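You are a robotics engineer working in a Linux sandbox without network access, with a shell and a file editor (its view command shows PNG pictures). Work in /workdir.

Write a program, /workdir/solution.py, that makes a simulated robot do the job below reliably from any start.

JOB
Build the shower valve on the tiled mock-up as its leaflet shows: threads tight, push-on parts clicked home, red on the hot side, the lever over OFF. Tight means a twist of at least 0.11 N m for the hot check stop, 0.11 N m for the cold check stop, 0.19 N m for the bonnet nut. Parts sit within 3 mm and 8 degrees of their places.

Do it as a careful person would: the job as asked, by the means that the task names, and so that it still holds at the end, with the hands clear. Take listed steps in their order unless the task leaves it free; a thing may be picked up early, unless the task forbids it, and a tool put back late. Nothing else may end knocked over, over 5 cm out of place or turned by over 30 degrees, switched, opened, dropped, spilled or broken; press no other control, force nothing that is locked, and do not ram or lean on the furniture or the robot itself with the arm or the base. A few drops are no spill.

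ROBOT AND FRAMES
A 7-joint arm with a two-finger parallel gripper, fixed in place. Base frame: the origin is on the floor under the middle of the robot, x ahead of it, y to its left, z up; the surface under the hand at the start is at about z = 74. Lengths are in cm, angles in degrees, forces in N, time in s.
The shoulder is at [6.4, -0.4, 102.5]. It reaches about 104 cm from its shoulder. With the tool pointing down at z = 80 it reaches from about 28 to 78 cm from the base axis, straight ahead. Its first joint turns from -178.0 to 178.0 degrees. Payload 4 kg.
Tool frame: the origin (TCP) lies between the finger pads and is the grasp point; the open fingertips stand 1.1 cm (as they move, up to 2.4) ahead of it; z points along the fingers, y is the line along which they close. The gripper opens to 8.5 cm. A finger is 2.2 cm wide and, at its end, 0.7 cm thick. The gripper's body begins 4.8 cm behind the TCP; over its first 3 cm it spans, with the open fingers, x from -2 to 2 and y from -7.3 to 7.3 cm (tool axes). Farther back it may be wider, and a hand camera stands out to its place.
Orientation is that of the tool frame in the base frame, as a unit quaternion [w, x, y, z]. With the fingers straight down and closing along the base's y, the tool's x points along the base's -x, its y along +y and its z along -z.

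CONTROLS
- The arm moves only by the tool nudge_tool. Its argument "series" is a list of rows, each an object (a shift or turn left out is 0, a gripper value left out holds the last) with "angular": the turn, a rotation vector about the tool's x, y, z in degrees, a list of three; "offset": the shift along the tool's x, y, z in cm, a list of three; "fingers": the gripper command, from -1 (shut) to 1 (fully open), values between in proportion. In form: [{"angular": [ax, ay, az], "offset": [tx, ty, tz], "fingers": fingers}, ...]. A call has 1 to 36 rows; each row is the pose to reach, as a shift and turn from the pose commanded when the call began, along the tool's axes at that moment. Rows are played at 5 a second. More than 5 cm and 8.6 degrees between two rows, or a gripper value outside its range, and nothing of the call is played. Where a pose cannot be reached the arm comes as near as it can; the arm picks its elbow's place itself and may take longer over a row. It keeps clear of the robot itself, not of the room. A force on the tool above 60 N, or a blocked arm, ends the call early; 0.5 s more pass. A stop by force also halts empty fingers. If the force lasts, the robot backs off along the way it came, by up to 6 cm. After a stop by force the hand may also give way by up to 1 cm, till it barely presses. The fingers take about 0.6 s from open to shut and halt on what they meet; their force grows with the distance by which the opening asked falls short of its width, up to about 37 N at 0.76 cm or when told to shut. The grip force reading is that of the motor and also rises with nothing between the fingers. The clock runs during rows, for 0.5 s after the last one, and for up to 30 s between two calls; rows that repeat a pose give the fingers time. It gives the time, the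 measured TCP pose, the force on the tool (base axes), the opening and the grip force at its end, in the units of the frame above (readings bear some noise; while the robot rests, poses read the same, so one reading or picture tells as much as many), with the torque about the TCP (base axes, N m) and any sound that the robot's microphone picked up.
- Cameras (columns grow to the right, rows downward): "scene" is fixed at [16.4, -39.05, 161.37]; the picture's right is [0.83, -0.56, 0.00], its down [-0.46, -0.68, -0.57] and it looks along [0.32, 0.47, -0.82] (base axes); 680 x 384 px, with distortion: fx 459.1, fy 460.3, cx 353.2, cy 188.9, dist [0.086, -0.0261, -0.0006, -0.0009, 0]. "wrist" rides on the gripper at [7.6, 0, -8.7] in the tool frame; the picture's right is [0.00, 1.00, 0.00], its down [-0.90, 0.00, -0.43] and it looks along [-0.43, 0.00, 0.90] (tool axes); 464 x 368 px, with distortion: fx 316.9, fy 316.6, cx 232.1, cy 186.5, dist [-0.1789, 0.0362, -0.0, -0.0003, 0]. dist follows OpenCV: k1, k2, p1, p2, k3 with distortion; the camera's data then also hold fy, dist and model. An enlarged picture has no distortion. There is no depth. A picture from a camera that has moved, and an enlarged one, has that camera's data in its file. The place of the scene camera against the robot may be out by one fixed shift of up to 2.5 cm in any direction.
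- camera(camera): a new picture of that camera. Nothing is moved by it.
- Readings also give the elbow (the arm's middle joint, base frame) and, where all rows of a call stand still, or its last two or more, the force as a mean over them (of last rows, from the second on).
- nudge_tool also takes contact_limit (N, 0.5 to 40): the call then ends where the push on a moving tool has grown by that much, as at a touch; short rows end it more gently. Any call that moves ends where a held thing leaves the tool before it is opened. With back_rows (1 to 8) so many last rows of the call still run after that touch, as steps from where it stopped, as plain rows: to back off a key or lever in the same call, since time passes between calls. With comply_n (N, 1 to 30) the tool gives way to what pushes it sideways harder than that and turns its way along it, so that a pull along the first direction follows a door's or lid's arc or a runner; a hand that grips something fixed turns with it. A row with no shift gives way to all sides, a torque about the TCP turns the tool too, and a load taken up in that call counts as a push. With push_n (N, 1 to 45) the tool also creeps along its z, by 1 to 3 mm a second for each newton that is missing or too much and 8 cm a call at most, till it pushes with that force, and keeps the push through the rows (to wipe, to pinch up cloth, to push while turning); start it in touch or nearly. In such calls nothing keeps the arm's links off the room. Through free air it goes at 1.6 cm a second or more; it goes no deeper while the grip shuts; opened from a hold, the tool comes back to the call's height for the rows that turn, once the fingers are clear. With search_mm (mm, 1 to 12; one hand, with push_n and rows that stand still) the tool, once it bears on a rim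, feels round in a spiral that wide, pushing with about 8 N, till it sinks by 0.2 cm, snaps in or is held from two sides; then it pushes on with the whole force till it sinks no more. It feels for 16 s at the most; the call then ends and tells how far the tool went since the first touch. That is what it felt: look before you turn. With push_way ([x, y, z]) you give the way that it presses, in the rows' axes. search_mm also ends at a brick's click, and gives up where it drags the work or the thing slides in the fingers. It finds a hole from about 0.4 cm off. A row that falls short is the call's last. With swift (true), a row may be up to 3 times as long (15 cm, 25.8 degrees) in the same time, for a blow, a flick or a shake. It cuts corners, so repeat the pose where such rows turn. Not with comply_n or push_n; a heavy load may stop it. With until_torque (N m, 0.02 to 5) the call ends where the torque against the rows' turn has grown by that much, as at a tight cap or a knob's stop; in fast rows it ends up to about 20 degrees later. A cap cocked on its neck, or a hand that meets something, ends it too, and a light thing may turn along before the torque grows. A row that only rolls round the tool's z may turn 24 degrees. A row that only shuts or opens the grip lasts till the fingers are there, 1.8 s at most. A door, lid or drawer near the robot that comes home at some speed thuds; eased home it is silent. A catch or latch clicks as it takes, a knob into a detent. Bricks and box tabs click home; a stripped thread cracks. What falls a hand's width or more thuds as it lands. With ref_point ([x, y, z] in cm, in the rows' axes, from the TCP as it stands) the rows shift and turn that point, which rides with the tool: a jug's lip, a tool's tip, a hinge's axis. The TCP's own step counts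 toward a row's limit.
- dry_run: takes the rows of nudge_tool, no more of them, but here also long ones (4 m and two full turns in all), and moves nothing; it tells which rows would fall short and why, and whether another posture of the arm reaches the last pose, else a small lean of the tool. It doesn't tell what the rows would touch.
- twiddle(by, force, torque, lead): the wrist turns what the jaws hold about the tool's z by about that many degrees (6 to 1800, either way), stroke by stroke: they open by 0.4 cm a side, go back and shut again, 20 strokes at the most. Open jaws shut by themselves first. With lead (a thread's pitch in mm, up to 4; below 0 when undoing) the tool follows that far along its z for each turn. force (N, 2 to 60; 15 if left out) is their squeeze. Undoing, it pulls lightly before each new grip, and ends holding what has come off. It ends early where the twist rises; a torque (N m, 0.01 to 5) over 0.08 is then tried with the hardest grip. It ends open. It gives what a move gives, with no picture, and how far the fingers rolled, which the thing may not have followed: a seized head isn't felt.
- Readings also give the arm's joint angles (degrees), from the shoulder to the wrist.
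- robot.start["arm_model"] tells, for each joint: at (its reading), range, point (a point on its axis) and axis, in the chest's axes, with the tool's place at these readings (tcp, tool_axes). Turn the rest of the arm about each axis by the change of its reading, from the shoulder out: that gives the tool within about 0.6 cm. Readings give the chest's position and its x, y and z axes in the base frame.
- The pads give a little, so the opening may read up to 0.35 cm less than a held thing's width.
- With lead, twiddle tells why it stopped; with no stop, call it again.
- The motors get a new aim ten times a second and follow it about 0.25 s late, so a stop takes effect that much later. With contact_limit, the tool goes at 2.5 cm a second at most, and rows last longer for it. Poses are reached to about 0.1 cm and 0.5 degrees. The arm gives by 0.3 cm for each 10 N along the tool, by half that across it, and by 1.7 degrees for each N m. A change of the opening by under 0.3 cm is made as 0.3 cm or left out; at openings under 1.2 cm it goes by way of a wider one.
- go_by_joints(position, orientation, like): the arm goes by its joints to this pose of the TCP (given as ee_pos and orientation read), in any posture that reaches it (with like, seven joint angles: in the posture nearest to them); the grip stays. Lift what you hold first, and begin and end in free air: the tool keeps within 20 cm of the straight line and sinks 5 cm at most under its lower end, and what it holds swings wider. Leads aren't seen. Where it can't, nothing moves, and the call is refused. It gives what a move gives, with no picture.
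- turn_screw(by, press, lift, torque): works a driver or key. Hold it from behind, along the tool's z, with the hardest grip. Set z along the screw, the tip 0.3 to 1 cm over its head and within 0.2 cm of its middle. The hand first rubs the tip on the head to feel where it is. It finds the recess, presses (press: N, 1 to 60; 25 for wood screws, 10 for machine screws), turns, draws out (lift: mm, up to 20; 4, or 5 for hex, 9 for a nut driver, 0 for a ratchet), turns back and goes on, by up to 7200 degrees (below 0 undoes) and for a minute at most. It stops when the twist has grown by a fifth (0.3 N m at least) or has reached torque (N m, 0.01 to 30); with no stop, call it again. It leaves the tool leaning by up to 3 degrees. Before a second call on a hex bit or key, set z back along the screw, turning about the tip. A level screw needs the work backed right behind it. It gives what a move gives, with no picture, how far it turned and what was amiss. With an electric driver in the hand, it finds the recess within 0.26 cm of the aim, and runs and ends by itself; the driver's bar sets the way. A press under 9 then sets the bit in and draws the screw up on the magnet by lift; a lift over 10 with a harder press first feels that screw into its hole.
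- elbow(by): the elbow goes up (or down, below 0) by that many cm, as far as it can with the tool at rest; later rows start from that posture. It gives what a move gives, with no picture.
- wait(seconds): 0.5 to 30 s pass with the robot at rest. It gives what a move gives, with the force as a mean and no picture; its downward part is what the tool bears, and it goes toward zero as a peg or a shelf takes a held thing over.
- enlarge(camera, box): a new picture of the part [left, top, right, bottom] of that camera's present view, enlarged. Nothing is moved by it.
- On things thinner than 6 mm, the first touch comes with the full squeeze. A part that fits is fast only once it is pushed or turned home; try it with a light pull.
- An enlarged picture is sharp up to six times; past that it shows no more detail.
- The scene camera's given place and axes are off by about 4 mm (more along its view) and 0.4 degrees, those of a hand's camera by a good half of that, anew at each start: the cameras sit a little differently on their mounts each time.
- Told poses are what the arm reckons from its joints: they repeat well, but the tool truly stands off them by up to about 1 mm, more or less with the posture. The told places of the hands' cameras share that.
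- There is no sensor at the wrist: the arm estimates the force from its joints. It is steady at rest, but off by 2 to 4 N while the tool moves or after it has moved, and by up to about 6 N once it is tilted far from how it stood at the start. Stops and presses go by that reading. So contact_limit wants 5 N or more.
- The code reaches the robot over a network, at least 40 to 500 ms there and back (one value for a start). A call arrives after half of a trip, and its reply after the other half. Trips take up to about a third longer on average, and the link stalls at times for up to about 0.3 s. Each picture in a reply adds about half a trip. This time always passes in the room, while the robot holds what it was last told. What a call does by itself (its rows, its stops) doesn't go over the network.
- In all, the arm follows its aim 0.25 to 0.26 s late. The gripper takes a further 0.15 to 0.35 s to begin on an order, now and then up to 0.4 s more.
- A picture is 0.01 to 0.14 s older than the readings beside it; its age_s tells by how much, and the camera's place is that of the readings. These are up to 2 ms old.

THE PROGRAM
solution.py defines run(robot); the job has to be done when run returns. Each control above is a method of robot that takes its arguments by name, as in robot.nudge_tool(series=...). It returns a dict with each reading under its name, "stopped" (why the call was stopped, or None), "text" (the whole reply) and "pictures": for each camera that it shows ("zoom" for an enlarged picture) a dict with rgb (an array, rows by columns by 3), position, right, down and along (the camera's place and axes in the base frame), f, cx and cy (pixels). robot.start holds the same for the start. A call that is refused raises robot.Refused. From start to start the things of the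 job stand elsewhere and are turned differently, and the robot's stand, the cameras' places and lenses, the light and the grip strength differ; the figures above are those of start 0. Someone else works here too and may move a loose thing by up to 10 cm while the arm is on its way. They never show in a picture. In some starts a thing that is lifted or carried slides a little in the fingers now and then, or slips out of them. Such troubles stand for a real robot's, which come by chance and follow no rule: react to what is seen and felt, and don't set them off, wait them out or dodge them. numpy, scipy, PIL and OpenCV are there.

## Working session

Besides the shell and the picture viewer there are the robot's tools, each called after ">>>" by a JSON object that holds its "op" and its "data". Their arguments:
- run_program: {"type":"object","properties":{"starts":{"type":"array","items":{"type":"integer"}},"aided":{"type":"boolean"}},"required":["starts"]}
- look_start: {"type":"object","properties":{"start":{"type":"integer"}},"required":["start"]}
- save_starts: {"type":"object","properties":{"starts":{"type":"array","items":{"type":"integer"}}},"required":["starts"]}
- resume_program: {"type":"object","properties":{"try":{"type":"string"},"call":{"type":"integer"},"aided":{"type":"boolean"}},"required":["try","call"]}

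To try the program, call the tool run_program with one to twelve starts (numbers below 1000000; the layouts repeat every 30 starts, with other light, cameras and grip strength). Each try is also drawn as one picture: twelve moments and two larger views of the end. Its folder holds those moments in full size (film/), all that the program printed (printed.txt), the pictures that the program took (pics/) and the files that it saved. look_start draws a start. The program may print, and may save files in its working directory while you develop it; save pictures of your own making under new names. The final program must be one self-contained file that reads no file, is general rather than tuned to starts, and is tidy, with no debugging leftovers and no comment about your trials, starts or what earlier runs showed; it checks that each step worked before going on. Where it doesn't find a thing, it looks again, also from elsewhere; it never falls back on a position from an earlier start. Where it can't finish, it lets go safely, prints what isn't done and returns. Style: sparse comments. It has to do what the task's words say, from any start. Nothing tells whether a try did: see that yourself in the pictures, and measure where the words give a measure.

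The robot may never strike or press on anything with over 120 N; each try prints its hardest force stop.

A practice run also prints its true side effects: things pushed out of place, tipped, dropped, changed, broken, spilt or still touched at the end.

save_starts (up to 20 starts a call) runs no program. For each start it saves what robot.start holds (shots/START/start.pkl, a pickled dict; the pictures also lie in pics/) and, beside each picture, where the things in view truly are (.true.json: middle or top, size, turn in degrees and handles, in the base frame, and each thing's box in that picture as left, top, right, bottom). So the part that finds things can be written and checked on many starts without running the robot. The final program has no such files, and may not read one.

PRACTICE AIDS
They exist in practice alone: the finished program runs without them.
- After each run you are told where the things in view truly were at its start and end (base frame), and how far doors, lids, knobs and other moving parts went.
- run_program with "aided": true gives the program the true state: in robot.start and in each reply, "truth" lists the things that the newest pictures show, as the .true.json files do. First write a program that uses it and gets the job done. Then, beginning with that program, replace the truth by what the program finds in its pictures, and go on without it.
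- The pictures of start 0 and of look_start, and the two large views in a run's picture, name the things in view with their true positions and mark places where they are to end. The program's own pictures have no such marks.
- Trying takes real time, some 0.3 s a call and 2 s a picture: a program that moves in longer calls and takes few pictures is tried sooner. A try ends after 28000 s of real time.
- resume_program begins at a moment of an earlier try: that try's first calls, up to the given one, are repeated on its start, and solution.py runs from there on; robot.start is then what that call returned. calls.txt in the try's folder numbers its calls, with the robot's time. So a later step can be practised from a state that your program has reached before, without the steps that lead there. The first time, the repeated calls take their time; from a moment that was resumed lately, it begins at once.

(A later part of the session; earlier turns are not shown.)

>>> {"op": "run_program", "data": {"starts": [335,261,349,350,403,411,416,418,422,425,427,429], "aided": true}}

```text
start 335: the program ran to its end; ended at 1135 s after 412 calls; force stops 0; side effects: none; picture: runs/048_start335/film.png
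truly, at the start (base frame, cm): scald limit ring middle [52.1, -20.7, 74.8], turned -89.0 degrees; chrome sleeve middle [45.4, -11.4, 76.5], turned -36.0 degrees; shower trim plate middle [46.3, 18.8, 75.6], turned 108.0 degrees; hot check stop middle [60.2, -20.6, 75.0], turned -118.0 degrees; cold check stop middle [56.2, -38.7, 75.0], turned -16.0 degrees; mixer cartridge middle [82.1, -19.7, 75.7], turned -105.0 degrees; bonnet nut middle [71.1, -19.0, 75.3], turned -153.0 degrees; handle spline middle [83.6, -31.9, 74.9], turned -146.0 degrees; shower lever middle [72.3, 19.5, 75.8], turned -166.0 degrees; index cap middle [53.1, -33.4, 74.7], turned -99.0 degrees
truly, at the end (base frame, cm): chrome sleeve middle [65.0, 3.0, 82.1], turned 29.0 degrees; shower trim plate middle [65.0, 3.0, 81.4], turned -87.0 degrees; shower lever middle [61.8, 3.0, 86.6], turned -90.0 degrees; index cap middle [65.0, 3.0, 88.6], turned -59.0 degrees
The valve is built.

start 261: the program ran to its end; ended at 1078 s after 442 calls; force stops 0; side effects: none; picture: runs/048_start261/film.png
truly, at the start (base frame, cm): scald limit ring middle [47.9, 20.0, 74.8], turned 171.0 degrees; chrome sleeve middle [39.1, 22.3, 76.5], turned -176.0 degrees; shower trim plate middle [53.1, 55.1, 75.6], turned 134.0 degrees; hot check stop middle [62.1, 13.3, 75.0], turned -101.0 degrees; cold check stop middle [67.6, 10.7, 75.0], turned 100.0 degrees; mixer cartridge middle [51.8, -2.0, 75.7], turned 171.0 degrees; bonnet nut middle [62.8, -1.9, 75.3], turned 157.0 degrees; handle spline middle [49.4, 15.1, 74.9], turned -78.0 degrees; shower lever middle [69.8, 50.1, 75.8], turned 14.0 degrees; index cap middle [73.8, 14.2, 74.7], turned -25.0 degrees
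truly, at the end (base frame, cm): chrome sleeve middle [60.0, 28.0, 82.1], turned -162.0 degrees; shower trim plate middle [60.0, 27.9, 81.4], turned -89.0 degrees; shower lever middle [56.8, 28.0, 86.6], turned -90.0 degrees; index cap middle [60.0, 28.0, 88.6], turned -15.0 degrees
scald limit ring: it is not where it was
The valve is built.

start 349: the program ran to its end; ended at 944 s after 399 calls; force stops 0; side effects: none; picture: runs/048_start349/film.png
truly, at the start (base frame, cm): scald limit ring middle [56.6, -33.0, 74.8], turned -59.0 degrees; chrome sleeve middle [72.7, -5.5, 76.5], turned -23.0 degrees; shower trim plate middle [43.2, 34.6, 75.6], turned -160.0 degrees; hot check stop middle [65.6, -10.0, 75.0], turned 107.0 degrees; cold check stop middle [57.8, -19.0, 75.0], turned 39.0 degrees; mixer cartridge middle [63.8, -25.6, 75.7], turned 88.0 degrees; bonnet nut middle [71.6, -15.7, 75.3], turned -92.0 degrees; handle spline middle [36.5, 0.4, 74.9], turned 133.0 degrees; shower lever middle [66.3, 37.5, 75.8], turned 123.0 degrees; index cap middle [57.6, -9.9, 74.7], turned -156.0 degrees
truly, at the end (base frame, cm): chrome sleeve middle [60.0, 8.0, 82.1], turned 42.0 degrees; shower trim plate middle [60.0, 8.0, 81.4], turned -90.0 degrees; shower lever middle [56.8, 8.0, 86.6], turned -90.0 degrees; index cap middle [60.0, 8.0, 88.6], turned -146.0 degrees
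The valve is built.

start 350: the program ran to its end; ended at 1034 s after 395 calls; force stops 0; side effects: none; picture: runs/048_start350/film.png
truly, at the start (base frame, cm): scald limit ring middle [68.6, -6.7, 74.8], turned 123.0 degrees; chrome sleeve middle [56.1, -15.7, 76.5], turned 24.0 degrees; shower trim plate middle [65.4, 37.5, 75.6], turned 67.0 degrees; hot check stop middle [46.9, 26.7, 75.0], turned 56.0 degrees; cold check stop middle [69.8, -17.7, 75.0], turned 43.0 degrees; mixer cartridge middle [68.7, -34.4, 75.7], turned 135.0 degrees; bonnet nut middle [55.1, -25.9, 75.3], turned -175.0 degrees; handle spline middle [62.9, -14.6, 74.9], turned -51.0 degrees; shower lever middle [73.6, 9.0, 75.8], turned -11.0 degrees; index cap middle [73.6, -0.9, 74.7], turned 158.0 degrees; air fill nipple middle [52.0, 54.2, 77.4], turned -90.0 degrees; hammer arrestor middle [59.0, 54.2, 78.9], turned -90.0 degrees
truly, at the end (base frame, cm): chrome sleeve middle [60.0, 8.0, 82.1], turned 89.0 degrees; shower trim plate middle [59.9, 8.0, 81.4], turned -90.0 degrees; shower lever middle [56.8, 8.1, 86.6], turned -92.0 degrees; index cap middle [60.0, 8.0, 88.6], turned 159.0 degrees
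The valve is built.

start 403: the program ran to its end; ended at 977 s after 403 calls; force stops 0; side effects: none; picture: runs/048_start403/film.png
truly, at the start (base frame, cm): scald limit ring middle [54.2, -22.9, 74.8], turned -26.0 degrees; chrome sleeve middle [53.0, -36.1, 76.5], turned -63.0 degrees; shower trim plate middle [50.2, 24.8, 75.6], turned -78.0 degrees; hot check stop middle [67.6, 11.3, 75.0], turned -75.0 degrees; cold check stop middle [49.2, -16.8, 75.0], turned 80.0 degrees; mixer cartridge middle [73.7, -26.5, 75.7], turned 52.0 degrees; bonnet nut middle [74.4, -9.2, 75.3], turned 12.0 degrees; handle spline middle [48.5, -27.3, 74.9], turned -28.0 degrees; shower lever middle [69.4, 29.2, 75.8], turned 179.0 degrees; index cap middle [78.4, -36.1, 74.7], turned -35.0 degrees
truly, at the end (base frame, cm): chrome sleeve middle [60.1, -2.1, 82.1], turned -67.0 degrees; shower trim plate middle [60.1, -2.1, 81.4], turned -90.0 degrees; shower lever middle [56.8, -2.0, 86.6], turned -90.0 degrees; index cap middle [60.0, -2.0, 88.6], turned 25.0 degrees
The valve is built.

start 411: the program ran to its end; ended at 1232 s after 465 calls; force stops 0; side effects: none; picture: runs/048_start411/film.png
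truly, at the start (base frame, cm): scald limit ring middle [47.9, 20.0, 74.8], turned 171.0 degrees; chrome sleeve middle [39.1, 22.3, 76.5], turned -176.0 degrees; shower trim plate middle [53.1, 55.1, 75.6], turned 134.0 degrees; hot check stop middle [62.1, 13.3, 75.0], turned -101.0 degrees; cold check stop middle [67.6, 10.7, 75.0], turned 100.0 degrees; mixer cartridge middle [51.8, -2.0, 75.7], turned 171.0 degrees; bonnet nut middle [62.8, -1.9, 75.3], turned 157.0 degrees; handle spline middle [49.4, 15.1, 74.9], turned -78.0 degrees; shower lever middle [69.8, 50.1, 75.8], turned 14.0 degrees; index cap middle [73.8, 14.2, 74.7], turned -25.0 degrees
truly, at the end (base frame, cm): chrome sleeve middle [60.0, 28.0, 82.1], turned -166.0 degrees; shower trim plate middle [60.0, 28.0, 81.4], turned -91.0 degrees; shower lever middle [56.8, 28.1, 86.6], turned -92.0 degrees; index cap middle [60.0, 28.0, 88.6], turned -15.0 degrees
scald limit ring: it is not where it was
The valve is built.

start 416: the program ran to its end; ended at 992 s after 411 calls; force stops 0; side effects: none; picture: runs/048_start416/film.png
truly, at the start (base frame, cm): scald limit ring middle [53.1, -27.9, 74.8], turned 84.0 degrees; chrome sleeve middle [74.0, -7.1, 76.5], turned -48.0 degrees; shower trim plate middle [50.1, 21.1, 75.6], turned 23.0 degrees; hot check stop middle [59.0, 7.1, 75.0], turned -5.0 degrees; cold check stop middle [47.9, -38.3, 75.0], turned 95.0 degrees; mixer cartridge middle [58.3, -41.9, 75.7], turned 11.0 degrees; bonnet nut middle [42.5, -24.2, 75.3], turned 179.0 degrees; handle spline middle [60.0, -27.5, 74.9], turned 98.0 degrees; shower lever middle [71.8, 21.1, 75.8], turned 62.0 degrees; index cap middle [47.4, -13.2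, 74.7], turned 54.0 degrees
truly, at the end (base frame, cm): chrome sleeve middle [60.0, -7.1, 82.1], turned -93.0 degrees; shower trim plate middle [60.0, -7.1, 81.4], turned -90.0 degrees; shower lever middle [56.7, -7.0, 86.6], turned -90.0 degrees; index cap middle [60.0, -7.0, 88.6], turned -126.0 degrees
index cap: it is not where it was
The valve is built.

start 418: the program ran to its end; ended at 1029 s after 447 calls; force stops 0; side effects: none; picture: runs/048_start418/film.png
truly, at the start (base frame, cm): scald limit ring middle [30.6, -39.7, 74.8], turned 54.0 degrees; chrome sleeve middle [55.0, -62.3, 76.5], turned -38.0 degrees; shower trim plate middle [57.6, -9.2, 75.6], turned -1.0 degrees; hot check stop middle [42.1, -61.3, 75.0], turned 147.0 degrees; cold check stop middle [47.2, -60.6, 75.0], turned -38.0 degrees; mixer cartridge middle [29.9, -57.9, 75.7], turned 120.0 degrees; bonnet nut middle [41.5, -50.3, 75.3], turned 54.0 degrees; handle spline middle [35.3, -46.5, 74.9], turned 156.0 degrees; shower lever middle [43.5, -27.3, 75.8], turned -75.0 degrees; index cap middle [37.1, -38.5, 74.7], turned -154.0 degrees
truly, at the end (base frame, cm): chrome sleeve middle [55.1, -36.8, 82.1], turned -23.0 degrees; shower trim plate middle [55.2, -36.8, 81.4], turned -136.0 degrees; shower lever middle [53.0, -34.4, 86.6], turned -138.0 degrees; index cap middle [55.2, -36.8, 88.6], turned 148.0 degrees
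The valve is built.

start 422: the program ran to its end; ended at 989 s after 406 calls; force stops 0; side effects: none; picture: runs/048_start422/film.png
truly, at the start (base frame, cm): scald limit ring middle [73.9, -13.9, 74.8], turned -155.0 degrees; chrome sleeve middle [69.7, -23.6, 76.5], turned 113.0 degrees; shower trim plate middle [51.1, 21.9, 75.6], turned -173.0 degrees; hot check stop middle [44.8, -20.9, 75.0], turned 120.0 degrees; cold check stop middle [68.3, -11.1, 75.0], turned 155.0 degrees; mixer cartridge middle [57.8, -21.1, 75.7], turned 157.0 degrees; bonnet nut middle [47.3, 2.1, 75.3], turned -106.0 degrees; handle spline middle [53.4, -10.3, 74.9], turned -148.0 degrees; shower lever middle [82.8, 32.8, 75.8], turned -155.0 degrees; index cap middle [79.1, -36.2, 74.7], turned 137.0 degrees
truly, at the end (base frame, cm): chrome sleeve middle [65.1, 3.0, 82.1], turned 178.0 degrees; shower trim plate middle [65.0, 3.1, 81.4], turned -90.0 degrees; shower lever middle [61.8, 3.0, 86.6], turned -90.0 degrees; index cap middle [65.0, 3.0, 88.6], turned -162.0 degrees
The valve is built.

start 425: the program ran to its end; ended at 1080 s after 436 calls; force stops 0; side effects: none; picture: runs/048_start425/film.png
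truly, at the start (base frame, cm): scald limit ring middle [52.1, -20.7, 74.8], turned -89.0 degrees; chrome sleeve middle [45.4, -11.4, 76.5], turned -36.0 degrees; shower trim plate middle [46.3, 18.8, 75.6], turned 108.0 degrees; hot check stop middle [60.2, -20.6, 75.0], turned -118.0 degrees; cold check stop middle [56.2, -38.7, 75.0], turned -16.0 degrees; mixer cartridge middle [82.1, -19.7, 75.7], turned -105.0 degrees; bonnet nut middle [71.1, -19.0, 75.3], turned -153.0 degrees; handle spline middle [83.6, -31.9, 74.9], turned -146.0 degrees; shower lever middle [72.3, 19.5, 75.8], turned -166.0 degrees; index cap middle [53.1, -33.4, 74.7], turned -99.0 degrees
truly, at the end (base frame, cm): chrome sleeve middle [65.0, 2.9, 82.1], turned 30.0 degrees; shower trim plate middle [65.0, 2.9, 81.4], turned -90.0 degrees; shower lever middle [61.8, 3.0, 86.6], turned -90.0 degrees; index cap middle [65.0, 3.0, 88.6], turned -59.0 degrees
The valve is built.

start 427: the program ran to its end; ended at 1150 s after 415 calls; force stops 0; side effects: none; picture: runs/048_start427/film.png
truly, at the start (base frame, cm): scald limit ring middle [34.4, -24.9, 74.8], turned 60.0 degrees; chrome sleeve middle [45.9, -6.9, 76.5], turned 54.0 degrees; shower trim plate middle [43.4, 26.3, 75.6], turned -109.0 degrees; hot check stop middle [72.3, -24.6, 75.0], turned -121.0 degrees; cold check stop middle [73.0, -18.0, 75.0], turned 165.0 degrees; mixer cartridge middle [61.0, -24.1, 75.7], turned 26.0 degrees; bonnet nut middle [47.9, -36.2, 75.3], turned -100.0 degrees; handle spline middle [51.4, -30.3, 74.9], turned 111.0 degrees; shower lever middle [67.6, 20.7, 75.8], turned 18.0 degrees; index cap middle [57.2, -16.8, 74.7], turned 179.0 degrees
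truly, at the end (base frame, cm): chrome sleeve middle [59.9, -2.0, 82.1], turned 9.0 degrees; shower trim plate middle [60.0, -2.0, 81.4], turned -90.0 degrees; shower lever middle [56.8, -2.0, 86.6], turned -90.0 degrees; index cap middle [60.0, -2.0, 88.6], turned -91.0 degrees
trim plate: the part slipped out of the fingers
The valve is built.

start 429: the program ran to its end; ended at 1037 s after 436 calls; force stops 0; side effects: none; picture: runs/048_start429/film.png
truly, at the start (base frame, cm): scald limit ring middle [47.2, -24.8, 74.8], turned 83.0 degrees; chrome sleeve middle [55.5, -37.6, 76.5], turned 166.0 degrees; shower trim plate middle [52.2, 17.7, 75.6], turned 31.0 degrees; hot check stop middle [73.9, -13.1, 75.0], turned 95.0 degrees; cold check stop middle [77.6, -31.0, 75.0], turned 120.0 degrees; mixer cartridge middle [33.8, -8.6, 75.7], turned -152.0 degrees; bonnet nut middle [62.8, -26.6, 75.3], turned 76.0 degrees; handle spline middle [68.2, -35.6, 74.9], turned 14.0 degrees; shower lever middle [82.5, 26.5, 75.8], turned -48.0 degrees; index cap middle [36.3, -36.7, 74.7], turned 16.0 degrees
truly, at the end (base frame, cm): chrome sleeve middle [60.0, -2.0, 82.1], turned 160.0 degrees; shower trim plate middle [60.1, -2.1, 81.4], turned -90.0 degrees; shower lever middle [56.8, -1.9, 86.6], turned -91.0 degrees; index cap middle [60.0, -2.0, 88.6], turned 66.0 degrees
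lever: it is not where it was
The valve is built.
```

```bash
cd /workdir && grep -h "^\* foot" runs/048*/trace.txt | cut -c1-130; for f in runs/048_start261/trace.txt runs/048_start411/trace.txt; do echo "== $f"; awk '/DBG == scald/{p=1} /DBG == chrome/{p=0} p' $f | grep "^[#*]\|view" | cut -c1-200; done; grep "survey scald" runs/048_start261/trace.txt
```

```text
* foot chrome sleeve 0.83/65.2 at [60.01 27.97 82.13] tip 1 yaw 155 | true ([60.0, 28.0, 82.1], -161.0, 0)
* foot chrome sleeve 0.86/67.6 at [64.96  2.91 82.12] tip 0 yaw 151 | true ([65.0, 3.0, 82.1], 29.0, 0)
* foot chrome sleeve 0.81/62.5 at [60.04  7.94 82.15] tip 0 yaw 109 | true ([60.0, 8.0, 82.1], 42.0, 0)
* foot chrome sleeve 0.82/63.5 at [59.97  7.95 82.13] tip 0 yaw -48 | true ([60.0, 8.0, 82.1], 89.0, 0)
* foot chrome sleeve 0.87/68.5 at [60.02 -2.07 82.12] tip 0 yaw 35 | true ([60.0, -2.1, 82.1], -67.0, 0)
* foot chrome sleeve 0.83/64.0 at [59.97 28.11 82.11] tip 0 yaw 102 | true ([60.0, 28.1, 82.1], -166.0, 0)
* foot chrome sleeve 0.85/67.0 at [59.97 -7.07 82.15] tip 0 yaw 15 | true ([60.0, -7.1, 82.1], -93.0, 0)
* foot chrome sleeve 0.86/67.6 at [ 55.05 -36.8   82.1 ] tip 0 yaw 11 | true ([55.1, -36.7, 82.1], -23.0, 0)
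* foot chrome sleeve 0.86/68.1 at [65.06  2.98 82.13] tip 0 yaw -49 | true ([65.1, 3.0, 82.1], 178.0, 0)
* foot chrome sleeve 0.88/69.8 at [64.96  3.05 82.1 ] tip 0 yaw 115 | true ([65.0, 3.0, 82.1], 29.0, 0)
* foot chrome sleeve 0.87/68.5 at [60.11 -2.   82.14] tip 0 yaw 129 | true ([60.1, -2.0, 82.1], 9.0, 0)
* foot chrome sleeve 0.85/66.2 at [60.03 -1.98 82.09] tip 0 yaw -160 | true ([60.0, -2.0, 82.1], 161.0, 0)
== runs/048_start261/trace.txt
# DBG == scald limit ring 603.2
  view 31 inspect scald limit ring
* first scald limit ring 0.84/13.3 at [47.86 20.03 74.8 ] tip 0 yaw 0 others [(2,0.3,0,0),(-3,0.06,0,0)] | true ([47.9, 20.0, 74.8], 171.0, 0)
  view 32 inspect scald limit ring
* inspect scald limit ring 0.86/26.3 at [47.86 20.02 74.8 ] tip 0 yaw 0 others [(3,0.32,0,30),(3,0.32,0,-150)] | true ([47.9, 20.0, 74.8], 171.0, 0)
# DBG soundness 0.84
# DBG grasp None [46.93 20.02 77.12] [ 0.  8. -0.] 2.1 [0.59 0.   2.43]
  view 33 hover scald limit ring
* hover scald limit ring 0.78/25.4 at [47.86 20.02 74.8 ] tip 0 yaw 0 others [(-1,0.03,1,0),(-1,0.01,1,0)] | true ([47.9, 20.0, 74.8], 171.0, 0)
# scald limit ring: it is not where it was
  view 34 inspect scald limit ring
* first scald limit ring 0.84/13.3 at [47.86 20.01 74.8 ] tip 0 yaw 0 others [(2,0.31,0,0),(-3,0.05,0,0)] | true ([47.9, 20.0, 74.8], 171.0, 0)
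  view 35 inspect scald limit ring
* inspect scald limit ring 0.83/25.2 at [47.87 20.   74.8 ] tip 0 yaw 0 others [(3,0.33,0,30),(3,0.33,0,-150)] | true ([47.9, 20.0, 74.8], 171.0, 0)
# DBG soundness 0.8
# DBG grasp None [46.94 20.   77.12] [180.  -8.  -0.] 2.1 [-0.59  0.    2.43]
  view 36 hover scald limit ring
* hover scald limit ring 0.82/37.4 at [47.86 20.   74.8 ] tip 0 yaw 0 others [(13,0.84,1,0)] | true ([47.9, 20.0, 74.8], 171.0, 0)
# DBG out [-0. -0. -0.]
  view 37 held scald limit ring
* held scald limit ring 0.82/10.1 d [-0.07  0.03  0.01] w [-0.   0.7 -0. ] 0.82/10.4 d [-0.09  0.04  0.03] w [-0.   0.1 -0. ] 0.83/10.6 d [-0.11  0.04  0.05] w [-0.   0.2 -0. ] at [59.96 27.93 88.29] 
# DBG short [-0.03  0.01 -0.02] 
# DBG touch 2.72
# DBG push 10 [59.94, 27.94, 86.52] [2.2, 0.4, 9.0] 
# DBG push 20 [59.93, 27.95, 86.51] [0.1, -0.9, 17.3] 
# DBG foot 2.71
== runs/048_start411/trace.txt
# DBG == scald limit ring 641.5
  view 31 inspect scald limit ring
* first scald limit ring 0.89/14.5 at [47.89 20.07 74.8 ] tip 0 yaw 0 others [(1,0.29,0,-120),(-3,0.06,0,-30)] | true ([47.9, 20.0, 74.8], 171.0, 0)
  view 32 inspect scald limit ring
* inspect scald limit ring 0.85/26.2 at [47.9  20.07 74.8 ] tip 0 yaw 0 others [] | true ([47.9, 20.0, 74.8], 171.0, 0)
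# DBG soundness 0.83
# DBG grasp None [46.98 20.07 77.12] [ 0.  8. -0.] 2.1 [0.59 0.   2.43]
  view 33 hover scald limit ring
* hover scald limit ring 0.80/25.7 at [47.9  20.07 74.8 ] tip 0 yaw 0 others [(-1,0.01,1,0)] | true ([47.9, 20.0, 74.8], 171.0, 0)
# scald limit ring: it is not where it was
  view 34 inspect scald limit ring
* first scald limit ring 0.88/14.2 at [47.88 20.07 74.8 ] tip 0 yaw 0 others [(1,0.3,0,-120)] | true ([47.9, 20.0, 74.8], 171.0, 0)
  view 35 inspect scald limit ring
* inspect scald limit ring 0.89/27.5 at [47.89 20.07 74.8 ] tip 0 yaw 0 others [(2,0.29,0,30),(2,0.29,0,-150)] | true ([47.9, 20.0, 74.8], 171.0, 0)
# DBG soundness 0.86
# DBG grasp None [46.97 20.07 77.12] [180.  -8.  -0.] 2.1 [-0.59  0.    2.43]
  view 36 hover scald limit ring
* hover scald limit ring 0.84/38.4 at [47.89 20.07 74.8 ] tip 0 yaw 0 others [(11,0.77,1,0),(11,0.76,1,0)] | true ([47.9, 20.0, 74.8], 171.0, 0)
# DBG out [ 0. -0. -0.]
  view 37 held scald limit ring
* held scald limit ring 0.80/9.4 d [-0.06 -0.    0.02] w [ 0.   0.6 -0. ] 0.80/9.4 d [-0.08 -0.    0.04] w [-0.  -0.2  0. ] 0.80/9.4 d [-0.07 -0.    0.03] w [ 0.   0.2 -0. ] at [60.01 28.   88.14] | t
# DBG short [ 0.06 -0.05  0.01] 
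# DBG touch 2.73
# DBG push 10 [60.0, 28.05, 86.51] [0.7, -1.3, 10.4] 
# DBG push 20 [59.99, 28.02, 86.5] [-1.0, -1.8, 19.8] 
# DBG foot 2.7
* survey scald limit ring 0.75/11.6 at [47.84 19.99 74.8 ] tip 0 yaw 0 | true ([47.9, 20.0, 74.8], 171.0, 0)
```

```bash
cd /workdir && cat final.sh && ./final.sh && grep -c "DBG\|pickle\|truth" solution.py; awk 'length>130' solution.py | wc -l; wc -l solution.py; cp solution.py dev/final_v4.py; python3 -c "import ast;ast.parse(open('solution.py').read())"
```

```text
#!/bin/bash
cd /workdir; cat src/*.py | grep -v 'DBG' > solution.py; python3 -m py_compile solution.py; wc -l solution.py
1785 solution.py
0
0
1785 solution.py
```

```bash
cd /workdir && sed -n 1,520p solution.py
```

```text
"""Builds the shower valve on the tiled mock-up. Lengths in cm, angles in degrees."""
import functools
import itertools
import math
from dataclasses import dataclass, replace

import cv2
import numpy as np
from scipy import ndimage
from scipy.optimize import least_squares
from scipy.spatial.transform import Rotation
from scipy.stats import qmc

UP = np.array([0.0, 0.0, 1.0])
BENCH = 74.0
TILE = BENCH + 5.8
TILE_HALF, SLOT_U, SLOT_V, STUD_V, LABEL_V = 11.0, 3.2, 7.2, 5.5, 9.3
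PIPE_END, PIPE_Z = TILE_HALF + 1.1, BENCH + 2.7
LEAFLET_HALF, LEAFLET_RUN, LEAFLET_RISE = 21.0, 18.6, 26.5
LENS = np.array([7.56, 0.0, -8.75])
LENS_AXES = np.array([[0, 1, 0], [-0.9026, 0, -0.4305], [-0.4305, 0, 0.9026]]).T
LENS_TILT = 25.5


class Trouble(Exception):
    """A step did not work; it may be tried again."""


class Dropped(Trouble):
    """The held part left the fingers."""


class GiveUp(Exception):
    """The job cannot go on."""


# ---------------------------------------------------------------- geometry

def unit(v):
    v = np.asarray(v, float)
    return v / np.maximum(np.linalg.norm(v, axis=-1, keepdims=True), 1e-9)


def wrap(angle):
    return (angle + 180.0) % 360.0 - 180.0


def heading(angle):
    return np.array([math.cos(math.radians(angle)), math.sin(math.radians(angle)), 0.0])


def bearing(v):
    return math.degrees(math.atan2(v[1], v[0]))


def turn(axis, angle):
    return cv2.Rodrigues(np.asarray(axis, float) * math.radians(angle))[0]


def rotvec(R):
    return Rotation.from_matrix(R).as_rotvec(degrees=True)


def at_height(p, z):
    return np.array([p[0], p[1], z], float)


def hand_axes(yaw, tilt=0.0, bank=0.0):
    """Fingers down; the camera stands toward yaw, the fingers lean that way by tilt and the jaws slope by bank."""
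    return np.column_stack([heading(yaw), heading(yaw - 90), -UP]) @ turn([1, 0, 0], bank) @ turn([0, 1, 0], tilt)


def hand_angles(R):
    yaw = bearing(R[:, 1]) + 90
    return yaw, math.degrees(math.atan2(R[:, 2] @ heading(yaw), R[:, 0] @ heading(yaw))), -math.degrees(math.asin(R[2, 1]))


def fingertip(width):
    """How far the fingertips stand ahead of the TCP at this opening."""
    return 1.1 + 0.925 * (math.sqrt(5.715 ** 2 - (width / 2 - 0.49) ** 2) - 4.304)


def angle_about(axis, a, b):
    return math.degrees(math.atan2(np.cross(a, b) @ axis, a @ b))


class Reach:
    """The arm's postures with the elbow straight up."""

    def __init__(self, start):
        model = start["arm_model"]
        points = np.array(model["point"]) @ np.array(start["chest axes"]) + start["chest position"]
        self.shoulder = at_height(points[0], points[1][2])
        self.upper, self.fore = np.linalg.norm(points[3] - points[1]), np.linalg.norm(points[5] - points[3])
        self.hand = np.linalg.norm(np.subtract(model["tcp"], model["point"][5]))
        self.longest = self.upper + self.fore - 0.8

    def azimuth(self, p):
        return bearing(p - self.shoulder)

    def radius(self, p):
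        return math.hypot(*(p - self.shoulder)[:2])

    def joints(self, p, R):
        wrist = p - R[:, 2] * self.hand - self.shoulder
        span = min(max(np.linalg.norm(wrist), 15), self.upper + self.fore - 0.01)
        elbow = math.acos((span ** 2 - self.upper ** 2 - self.fore ** 2) / (2 * self.upper * self.fore))
        lift = math.atan2(math.hypot(*wrist[:2]), wrist[2]) - math.asin(self.fore * math.sin(elbow) / span)
        out, side = heading(bearing(wrist)), heading(bearing(wrist) + 90)
        forearm = math.sin(lift + elbow) * out + math.cos(lift + elbow) * UP
        hinge = unit(np.cross(forearm, R[:, 2]))
        return np.array([bearing(wrist), math.degrees(lift), 0, math.degrees(elbow),
                         angle_about(-forearm, side, hinge), angle_about(hinge, forearm, R[:, 2]),
                         angle_about(-R[:, 2], hinge, -R[:, 1])])

    def pose(self, q):
        side = heading(q[0] + 90)
        upper, fore = turn(side, q[1]) @ UP, turn(side, q[1] + q[3]) @ UP
        hinge = turn(-fore, q[4]) @ side
        z = turn(hinge, q[5]) @ fore
        y = turn(-z, q[6]) @ -hinge
        return self.shoulder + self.upper * upper + self.fore * fore + self.hand * z, np.column_stack([np.cross(y, z), y, z])

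    def room(self, p, R):
        """About how many degrees are left in the most strained joint; below 0 the pose is out of reach."""
        q = self.joints(p, R)
        spare = self.longest - np.linalg.norm(p - R[:, 2] * self.hand - self.shoulder)
        return min(4 * spare, 2 * q[1] - 10, 138 - q[3], 100 - abs(q[4]), 112 - q[5], q[5] - 12, 168 - abs(q[6]))


# ---------------------------------------------------------------- the parts

class Lathe:
    """A turned body. Its profile runs round its section, outside up, in rows of radius, height and the paint from there on."""

    def __init__(self, profile, p=(0, 0, 0), R=np.eye(3)):
        self.p, self.R = np.array(p, float), R
        self.corners = np.array([row[:2] for row in profile], float)
        self.paints = [row[2] if len(row) > 2 else None for row in profile]
        self.runs = np.roll(self.corners, -1, axis=0) - self.corners
        self.normals = unit(self.runs[:, ::-1] * [1, -1])
        section = np.zeros((500, 1000), np.uint8)
        outlines = [np.int32((self.corners * (side, 1) * 50 + (500, 10)).round()) for side in (1, -1)]
        for outline in outlines:
            cv2.fillPoly(section, [outline], 1)
        self.section = cv2.erode(section, np.ones((5, 5)))[:, 500:] > 0

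    def round(self, rh, angles):
        r, h = np.moveaxis(np.asarray(rh), -1, 0)
        return np.stack(np.broadcast_arrays(r * np.cos(angles), r * np.sin(angles), h), -1) @ self.R.T

    def edges(self, eye):
        """Points on the rims that face the eye and on the outline seen from it, each with its piece of the edge."""
        rows, local = [], (eye - self.p) @ self.R
        for i, corner in enumerate(self.corners):
            if corner[0] > 0:
                angles = np.linspace(0, 2 * np.pi, int(16 + 10 * corner[0] ** 0.7), endpoint=False)
                points = self.round(corner, angles) + self.p
                facing = [(self.round(n, angles) * unit(eye - points)).sum(1) for n in self.normals[[i - 1, i]]]
                pieces = self.round((corner[0] * angles[1], 0), angles + np.pi / 2)
                rows.append(np.hstack([points, pieces])[np.max(facing, axis=0) > 0.04])
        for corner, run, normal in zip(self.corners, self.runs, self.normals):
            lean = (normal @ corner - normal[1] * local[2]) / max(normal[0] * math.hypot(*local[:2]), 1e-6)
            if run[1] > 0.4 and abs(lean) < 0.95:
                for angle in math.atan2(local[1], local[0]) + math.acos(lean) * np.array([1, -1]):
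                    shares = np.linspace(0, 1, int(4 + 2.5 * run[1]))[1:-1, None]
                    points = self.round(corner + shares * run, angle) + self.p
                    rows.append(np.hstack([points, np.broadcast_to(self.round(run / len(shares), angle), points.shape)]))
        return np.vstack(rows)

    def patches(self, eye):
        """Points on the painted faces that the eye looks at, each with its paint's number."""
        rows = [np.zeros((0, 4))]
        for corner, run, normal, paint in zip(self.corners, self.runs, self.normals, self.paints):
            length = np.linalg.norm(run)
            if paint and length > 0.22:
                angles = np.linspace(0, 2 * np.pi, 14, endpoint=False)
                for share in np.linspace(0, 1, int(3 + length))[1:-1] ** (2 if corner[0] == -run[0] else 1):
                    points = self.round(corner + share * run, angles) + self.p
                    facing = (self.round(normal, angles) * unit(eye - points)).sum(1) > 0.4
                    rows.append(np.column_stack([points, np.full(14, list(PAINTS).index(paint))])[facing])
        return np.vstack(rows)

    def skin(self, spacing):
        rings = [corner + share * run for corner, run in zip(self.corners, self.runs)
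                 for share in np.arange(0, 1, spacing / np.linalg.norm(run))]
        points = [self.round(ring, np.linspace(0, 2 * np.pi, int(9 + 6 * ring[0] / spacing))) for ring in rings]
        return np.vstack(points) + self.p

    def blocks(self, p, R):
        axis = R @ self.R[:, 2]
        flat = math.hypot(*axis[:2])
        for corner, run in zip(self.corners, self.runs):
            if run[1] > 0.35:
                radius, middle = corner[0] + max(run[0], 0), p + R @ self.p + axis * (corner[1] + run[1] / 2)
                top = middle[2] + abs(axis[2]) * (run[1] / 2 + 0.1) + flat * radius
                rounding = abs(axis[2]) * radius
                yield block(middle, bearing(axis), flat * (run[1] / 2 + 0.2), radius - rounding, rounding, top)

    def holds(self, points):
        local = (points - self.p) @ self.R
        rows, columns = local[..., 2] * 50 + 10.5, np.hypot(local[..., 0], local[..., 1]) * 50 + 0.5
        return self.section[np.clip(rows, 0, 499).astype(int), np.minimum(columns, 499).astype(int)]


UPRIGHT, LYING, AS_HELD = (0, 0), (90, 0), "as held"


@dataclass(eq=False)
class Kind:
    """A part as built in: z is its axis, x its handle or the way to OFF, and the origin lies under its foot."""
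    name: str
    bodies: list
    grips: tuple = ()      # from which height to which the jaws may take it, its width there, and the end they may not pass
    floor: float = 0.0     # the fingertips stay this far over its foot when it is set in
    entry: float = 0.0     # its foot over the tile when it is set in
    home: float = 0.0      # its foot over the tile at the end
    press: tuple = ()      # the opening and the height with which the fingertips bear on it, unless it only slides on
    torque: float = 0.0    # for threads, in N m
    clicks: bool = False
    side: float = 0.0      # from the valve's middle toward HOT
    rests: tuple = (UPRIGHT, LYING, (180, 0))  # the ways it can lie, as tipped by and spun by; the usual one first

    def __post_init__(self):
        angles = np.linspace(0, 2 * np.pi, 12, endpoint=False)
        self.hull = np.vstack([b.round(c, angles) + b.p for b in self.bodies for c in b.corners if c[0] > 0])
        self.radius, self.height = self.bodies[0].corners.max(0)
        self.keyed = len(self.bodies) > 1
        self.lying = (90, 90) if self.keyed else LYING
        self.span = 2 * np.linalg.norm(self.hull - UP * self.height / 2, axis=1).max()
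        self.skin = np.vstack([body.skin(min(self.span / 12, 0.8)) for body in self.bodies])

    def resting(self, rest, middle, yaw, level):
        """The part in one of its rests on a level top."""
        R = turn(UP, yaw) @ turn([0, 1, 0], rest[0]) @ turn(UP, rest[1])
        return Part(self, at_height(middle - R[:, 2] * self.height / 2, level - (self.hull @ R[2]).min()), R)


@dataclass(eq=False)
class Part:
    kind: Kind
    p: np.ndarray
    R: np.ndarray
    score: float = 0.0     # how well it agreed with the pictures, up to 1
    evidence: float = 0.0  # the same, summed along its edges
    views: tuple = ()      # the close looks that it was fitted to

    @property
    def axis(self):
        return self.R[:, 2]

    @property
    def middle(self):
        return self.p + self.axis * self.kind.height / 2

    @property
    def hull(self):
        return self.kind.hull @ self.R.T + self.p

    @property
    def skin(self):
        return self.kind.skin @ self.R.T + self.p

    @property
    def slanted(self):
        return abs(self.axis[2]) < 0.995

    @property
    def leans(self):
        """Whether it lies in none of its rests."""
        return all(abs(math.cos(math.radians(tip)) - self.axis[2]) > 1e-6 for tip, _ in self.kind.rests)

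    def shifted(self, move, spin):
        R = turn(spin, 1) @ self.R
        return Part(self.kind, self.middle + move - R[:, 2] * self.kind.height / 2, R)

    def squared_to(self, R):
        """A round part spun about its axis so that its y lies along the jaws and its x points away from the hand."""
        if self.kind.keyed:
            return self
        x = R[:, 2] if abs(R[:, 1] @ self.axis) > 0.9 else unit(np.cross(R[:, 1], self.axis))
        x = x if x @ R[:, 2] > -1e-6 else -x
        return Part(self.kind, self.p, np.column_stack([x, np.cross(self.axis, x), self.axis]))

    def out_of(self, p, R):
        """From the axes of a frame to those that the frame is given in."""
        return replace(self, p=p + R @ self.p, R=R @ self.R)

    def into(self, p, R):
        return self.out_of(-p @ R, R.T)

    def blocks(self, first=0):
        return [row for body in self.kind.bodies[first:] for row in body.blocks(self.p, self.R)]

    def hides(self, points, eye):
        local, steps = (points - self.p) @ self.R, np.arange(0.07, min(self.kind.span + 1, 10), 0.12)
        rays = local[:, None] + steps[:, None] * unit((eye - self.p) @ self.R - local)[:, None]
        return np.any([body.holds(rays).any(1) for body in self.kind.bodies], axis=0)

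    def seen_from(self, eye, others=()):
        """Edge points, their pieces of edge, painted points and their paints, less those that it or the others hide."""
        def clear(rows):
            rows = np.vstack(rows)
            points = rows[:, :3] @ self.R.T + self.p
            free = ~np.any([part.hides(points, eye) for part in (self, *others)], axis=0)
            return points[free], rows[free, 3:]

        bodies, local = self.kind.bodies, (eye - self.p) @ self.R
        edges, pieces = clear([body.edges(local) for body in bodies])
        patches, paints = clear([body.patches(local) for body in bodies])
        return edges, pieces @ self.R.T, patches, paints[:, 0].astype(int)


def check_stop(name, paint, side):
    body = Lathe([(0, 0.9), (0.62, 0.9), (0.62, 0, "brass"), (1.05, 0, "brass"), (1.05, 1.07, paint), (1.06, 1.89, paint),
                  (0.98, 2.01, paint), (0, 2.01)])
    return Kind(name, [body], grips=[(0.6, 1.9, 2.1, 0)], floor=0.5, entry=-0.1, home=-0.6, press=(0, 2.0),
                torque=0.18, side=side)


def dot(paint, y):
    return Lathe([(1.0, 0, paint), (0, 0)], (0, y, 1.95))


# Against the tile, in logarithms: red over green, green over blue, green; then how far each may be off.
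PAINTS = {"red": (1.32, 0.19, -0.95, 0.4, 0.3, 0.8), "blue": (-0.26, -0.53, -0.45, 0.3, 0.35, 0.8),
          "orange": (0.88, 0.8, -0.55, 0.2, 0.4, 0.8), "brass": (0.54, 0.92, -0.5, 0.18, 0.4, 0.8),
          "white": (0.22, 0.06, 0.28, 0.13, 0.13, 0.36), "black": (0.25, 0.05, -1.15, 0.22, 0.22, 0.6),
          "chrome": (0.25, 0.15, -0.2, 0.4, 0.4, 1.2)}
VALVE = Kind("valve body", [Lathe([(0, 0), (2.6, 0), (2.6, 1.8), (2.1, 1.8), (2.1, 3.2), (1.8, 3.2), (1.8, 0.2), (0, 0.2)])],
             home=-2.0)
PIPE = Kind("pipe end", [Lathe([(0, 0), (0.8, 0), (0.8, 3), (0, 3)])])
HOT_STOP = check_stop("hot check stop", "red", STUD_V)
COLD_STOP = check_stop("cold check stop", "blue", -STUD_V)
CARTRIDGE = Kind(
    "mixer cartridge",
    [Lathe([(0, 0, "white"), (1.57, 0, "white"), (1.75, 0.2, "white"), (1.75, 0.73, "black"), (1.75, 0.88, "white"),
            (1.75, 1.93, "black"), (1.75, 2.08, "white"), (1.75, 4.44, "white"), (0.47, 4.5, "brass"),
            (0.45, 8.46, "brass"), (0, 8.46)])],
    grips=[(2.6, 4.4, 3.5, 0), (5.0, 7.2, 0.9, -1)], floor=1.6, entry=0.1, home=-1.8, press=(1.7, 4.5), clicks=True,
    rests=(LYING, UPRIGHT))
NUT = Kind(
    "bonnet nut",
    [Lathe([(2.17, 0), (2.34, 0, "brass"), (2.34, 2.68, "brass"), (1.18, 2.68), (1.18, 2.38, "brass"), (2.17, 2.38)])],
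    grips=[(0.6, 2.6, 4.65, 0)], floor=0.6, entry=0.85, home=0.4, press=(2.8, 2.7), torque=0.3)
RING = Kind(
    "scald limit ring",
    [Lathe([(0.54, 0.15), (0.69, 0, "orange"), (1.05, 0, "orange"), (1.05, 1.6, "orange"), (0.69, 1.6), (0.54, 1.45)])],
    grips=[(0.2, 1.5, 2.1, 0)], floor=0.6, entry=2.7, home=2.7, press=(1.3, 1.6), rests=(UPRIGHT, LYING))
SLEEVE = Kind(
    "chrome sleeve",
    [Lathe([(2.42, 0), (2.62, 0, "chrome"), (2.62, 4.7), (2.44, 5.0, "chrome"), (1.19, 5.0), (1.19, 4.7), (2.42, 4.7)])],
    grips=[(2.2, 4.8, 5.2, 0), (0.2, 2.8, 5.2, 0)], floor=2.0, entry=-0.2, home=-0.2)
PLATE = Kind(
    "trim plate",
    [Lathe([(2.69, 1.4), (7.0, 1.4), (8.2, 0), (8.5, 0), (8.5, 0.8), (6.92, 1.92), (2.93, 1.92), (2.93, 3.3), (2.69, 3.3)]),
     dot("red", -5.0), dot("blue", 5.0)],
    grips=[(2.1, 3.25, 5.85, -1)], floor=2.2, entry=0.0, home=0.0, press=(7.0, 2.0), rests=(UPRIGHT,))
SPLINE = Kind(
    "handle spline",
    [Lathe([(0, 1.6), (0.52, 1.6), (0.52, 0.13), (0.65, 0, "black"), (0.9, 0, "black"), (0.9, 2.05, "black"),
            (0.75, 2.2, "black"), (0, 2.2)])],
    grips=[(0.3, 2.05, 1.8, 0)], floor=0.1, entry=5.2, home=5.1, press=(0, 2.2), clicks=True,
    rests=(LYING, UPRIGHT, (180, 0)))
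LEVER = Kind(
    "lever",
    [Lathe([(0.95, 2.2), (0.95, 0, "chrome"), (1.99, 0, "chrome"), (1.99, 3.25), (1.79, 3.6, "chrome"), (0.75, 3.6),
            (0.62, 3.45), (0.62, 2.2)]),
     Lathe([(0, 0), (0.62, 0, "chrome"), (0.62, 6.45), (0, 6.45)], (2.0, 0, 2.8), turn([0, 1, 0], 90))],
    grips=[(0.8, 3.2, 4.0, 0), (0.2, 1.9, 4.0, 1)], floor=0.8, entry=5.15, home=5.0, press=(1.6, 3.6), clicks=True,
    rests=(UPRIGHT, (180, 0), (90, 80), (90, -80)))
CAP = Kind(
    "index cap",
    [Lathe([(0, 0, "white"), (0.52, 0, "white"), (0.56, 0.68, "white"), (0.98, 0.68), (1.1, 0.8, "white"), (1.1, 1.39),
            (0.98, 1.51, "white"), (0, 1.51)])],
    grips=[(0.7, 1.4, 2.2, 0)], floor=0.8, entry=8.15, home=8.0, press=(0, 1.5), clicks=True,
    rests=(UPRIGHT, (180, 0), (51, 0), LYING))
STEPS = [HOT_STOP, COLD_STOP, CARTRIDGE, NUT, RING, SLEEVE, PLATE, SPLINE, LEVER, CAP]


# ---------------------------------------------------------------- pictures

class View:
    """A picture and the place it was taken from. Camera axes are the columns right, down, along."""

    def __init__(self, picture):
        self.rgb = picture["rgb"].astype(np.float32)
        self.told = np.array(picture["position"]), np.column_stack([picture[k] for k in ("right", "down", "along")])
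        self.origin, self.axes = self.told
        self.f = np.array([picture["f"], picture.get("fy", picture["f"])])
        self.middle = np.array([picture["cx"], picture["cy"]]) - 0.5
        self.dist = np.array(picture.get("dist", np.zeros(5)), float)
        self.size = np.array(self.rgb.shape[1::-1])
        self.log = np.log(self.rgb + 12)
        self.fields = {}

    def mount(self, shift, error):
        """Corrects the told place by a shift in base axes and an error (move, turn) in the camera's axes."""
        origin, axes = self.told
        self.origin = origin - shift + axes @ error[:3]
        self.axes = axes @ turn(error[3:], 1)
        R = axes @ LENS_AXES.T
        self.tool = origin - shift - R @ LENS, R
        return self

    def project(self, points):
        local = (points - self.origin) @ self.axes
        xy = local[..., :2] / np.maximum(local[..., 2:], 0.1)
        if self.dist.any():
            k1, k2, p1, p2, _ = self.dist
            x, y = xy[..., 0], xy[..., 1]
            r2 = np.minimum(x * x + y * y, 1.5)
            skew = np.stack([2 * p1 * x * y + p2 * (r2 + 2 * x * x), p1 * (r2 + 2 * y * y) + 2 * p2 * x * y], -1)
            xy = xy * (1 + k1 * r2 + k2 * r2 * r2)[..., None] + np.clip(skew, -0.01, 0.01)
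        return xy * self.f + self.middle

    def on_plane(self, uv, z):
        xy = (np.asarray(uv, float) - self.middle) / self.f
        xy = cv2.undistortPoints(xy.reshape(-1, 1, 2), np.eye(3), self.dist).reshape(xy.shape)
        rays = xy @ self.axes[:, :2].T + self.axes[:, 2]
        return self.origin + rays * (z - self.origin[2]) / rays[..., 2:]

    def inside(self, uv, border=2):
        return ((uv > border) & (uv < self.size - 1 - border)).all(-1)

    def pixel(self, p):
        """The size of a pixel at that point."""
        return (p - self.origin) @ self.axes[:, 2] / self.f[0]

    def normals(self, points, pieces):
        uv = self.project(points)
        along = unit(self.project(points + 0.1 * pieces) - uv)
        return uv, along[..., ::-1] * [1, -1]

    def shows(self, points):
        """Which points are in the picture and not behind the fingers, the leaflet or the mock-up."""
        x, y, z = np.moveaxis((points - self.tool[0]) @ self.tool[1] - LENS, -1, 0)
        seen = self.inside(self.project(points))
        for face in (1.3, 0, -1.3):
            share = (LENS[0] - face) / np.maximum(-x, 1e-6)
            out, back = abs(y * share) - self.opening / 2, fingertip(self.opening) - LENS[2] - z * share
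            seen &= ~((share < 1) & (back > -0.2) & (out > -0.1) & (out < 1.1 + 0.5 * back))
        if self.site.leaflet:
            foot, yaw = self.site.leaflet
            sheet = turn(UP, yaw) @ turn([0, 1, 0], -math.degrees(math.atan2(LEAFLET_RISE, LEAFLET_RUN)))
            eye, local = (self.origin - foot) @ sheet, (points - foot) @ sheet
            up, v, _ = np.moveaxis(eye + (local - eye) * eye[2] / np.maximum(eye[2] - local[..., 2:], 0.01), -1, 0)
            seen &= (local[..., 2] > -0.5) | (abs(v) > LEAFLET_HALF) | (up < 0) | (up > math.hypot(LEAFLET_RUN, LEAFLET_RISE))
        share = (TILE - points[..., 2:]) / (self.origin[2] - points[..., 2:])
        u, v = abs(self.site.place(points + share * (self.origin - points)))
        return seen & ((share[..., 0] < 0.03) | (np.maximum(u, v) > TILE_HALF) | (u < SLOT_U) & (v < SLOT_V))

    def field(self, sigma):
        sigma = round(max(sigma, 0.8), 1)
        if sigma not in self.fields:
            self.fields[sigma] = edge_field(self.rgb, sigma)
        return self.fields[sigma]


def sample(image, uv):
    uv = np.asarray(uv, np.float32)
    flat = uv.reshape(-1, 2)
    flat = np.resize(flat, (len(flat) // 256 + 1, 256, 2))
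    values = cv2.remap(image, flat, None, cv2.INTER_LINEAR, borderMode=cv2.BORDER_REPLICATE)
    return values.reshape(-1, *image.shape[2:])[:uv.size // 2].reshape(uv.shape[:-1] + image.shape[2:])


def blur(image, sigma):
    return cv2.GaussianBlur(image, (0, 0), sigma)


def peak(values, steps):
    """The place and height of each row's highest value, between the steps."""
    i = np.clip(values.argmax(1), 1, len(steps) - 2)
    a, b, c = (values[np.arange(len(values)), i + k] for k in (-1, 0, 1))
    shift = np.clip((a - c) / np.minimum(2 * (a - 2 * b + c), -1e-9), -1, 1)
    return steps[i] + shift * (steps[1] - steps[0]), np.where(b >= np.maximum(a, c), b, 0)


def spot_mockup(view):
    """The tiled top, greener than the wood round it: how well it matches, its rough place and, given both labels, its turn."""
    cell, corner = 0.5, np.array([-20.0, -100.0])
    grid = np.stack(np.meshgrid(np.arange(260), np.arange(400), indexing="ij"), -1) * cell + corner
    uv, tint = view.project(np.dstack([grid, np.full(grid.shape[:2], TILE)])), view.log[..., 1] - view.log[..., 0]
    tint = np.clip(sample(tint, uv) - np.percentile(tint, 25), 0, 0.5) * view.inside(uv)
    x, y = np.mgrid[-30:31, -30:31] * cell
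    spread = np.sqrt(cv2.blur(tint ** 2, x.shape) - cv2.blur(tint, x.shape) ** 2 + 0.05 ** 2)
    best = (-1.0,)
    for yaw in range(0, 180, 3):
        c, s, _ = heading(yaw)
        u, v = abs(x * c + y * s), abs(y * c - x * s)
        tile = np.float32((np.maximum(u, v) < TILE_HALF) & ((u > SLOT_U) | (v > SLOT_V)))
        score = cv2.filter2D(tint, -1, (tile - tile.mean()) / tile.std() / tile.size) / spread
        best = max(best, (float(score.max()), int(score.argmax()), yaw))
    score, index, yaw = best
    middle = at_height(grid.reshape(-1, 2)[index], TILE)
    labels = view.project(middle + np.outer([LABEL_V, -LABEL_V], heading(yaw + 90)))
    if not view.inside(labels).all():
        return score, middle, None
    hot, cold = sample(blur(view.log[..., 0] - view.log[..., 2], 0.5 / view.pixel(middle)), labels)
    return score, middle, None if abs(hot - cold) < 0.25 else yaw if hot > cold else yaw - 180


def find_label(view, middle, yaw, side):
    """Where the HOT (side 1) or the COLD (side -1) label lies in the picture; None if it is not seen whole."""
    u, v = heading(yaw), heading(yaw + 90)
    place = at_height(middle, TILE + 0.03) + side * LABEL_V * v
    steps = np.arange(-70, 71) * 0.05
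    grid = place + steps[:, None, None] * u + steps[:, None] * v
    ink = sample(view.rgb[..., 1 - side] - view.rgb[..., 1], view.project(grid))
    inside, around = (cv2.boxFilter(ink, -1, size) for size in ((61, 29), (65, 45)))
    i, j = np.add(np.unravel_index((inside - around)[35:-35, 25:-25].argmax(), (71, 91)), (35, 25))
    place = grid[i, j]
    if not view.shows(place + np.array([a * u + b * v for a in (-1.2, 1.2) for b in (-2, 2)])).all():
        return None
    ink, steps = blur(view.rgb[..., 1 - side] - view.rgb[..., 1], 0.8), np.linspace(-0.4, 0.4, 41)
    for across, along, half, length in [(u, v, 0.7, 1.2), (v, u, 1.5, 0.45)] * 2:
        line = place + np.linspace(-length, length, 15)[:, None] * along
        out = (half + steps[:, None, None]) * across
        sides = np.array([sample(ink, view.project(line + s * out)).mean(1) for s in (1, -1)])
```

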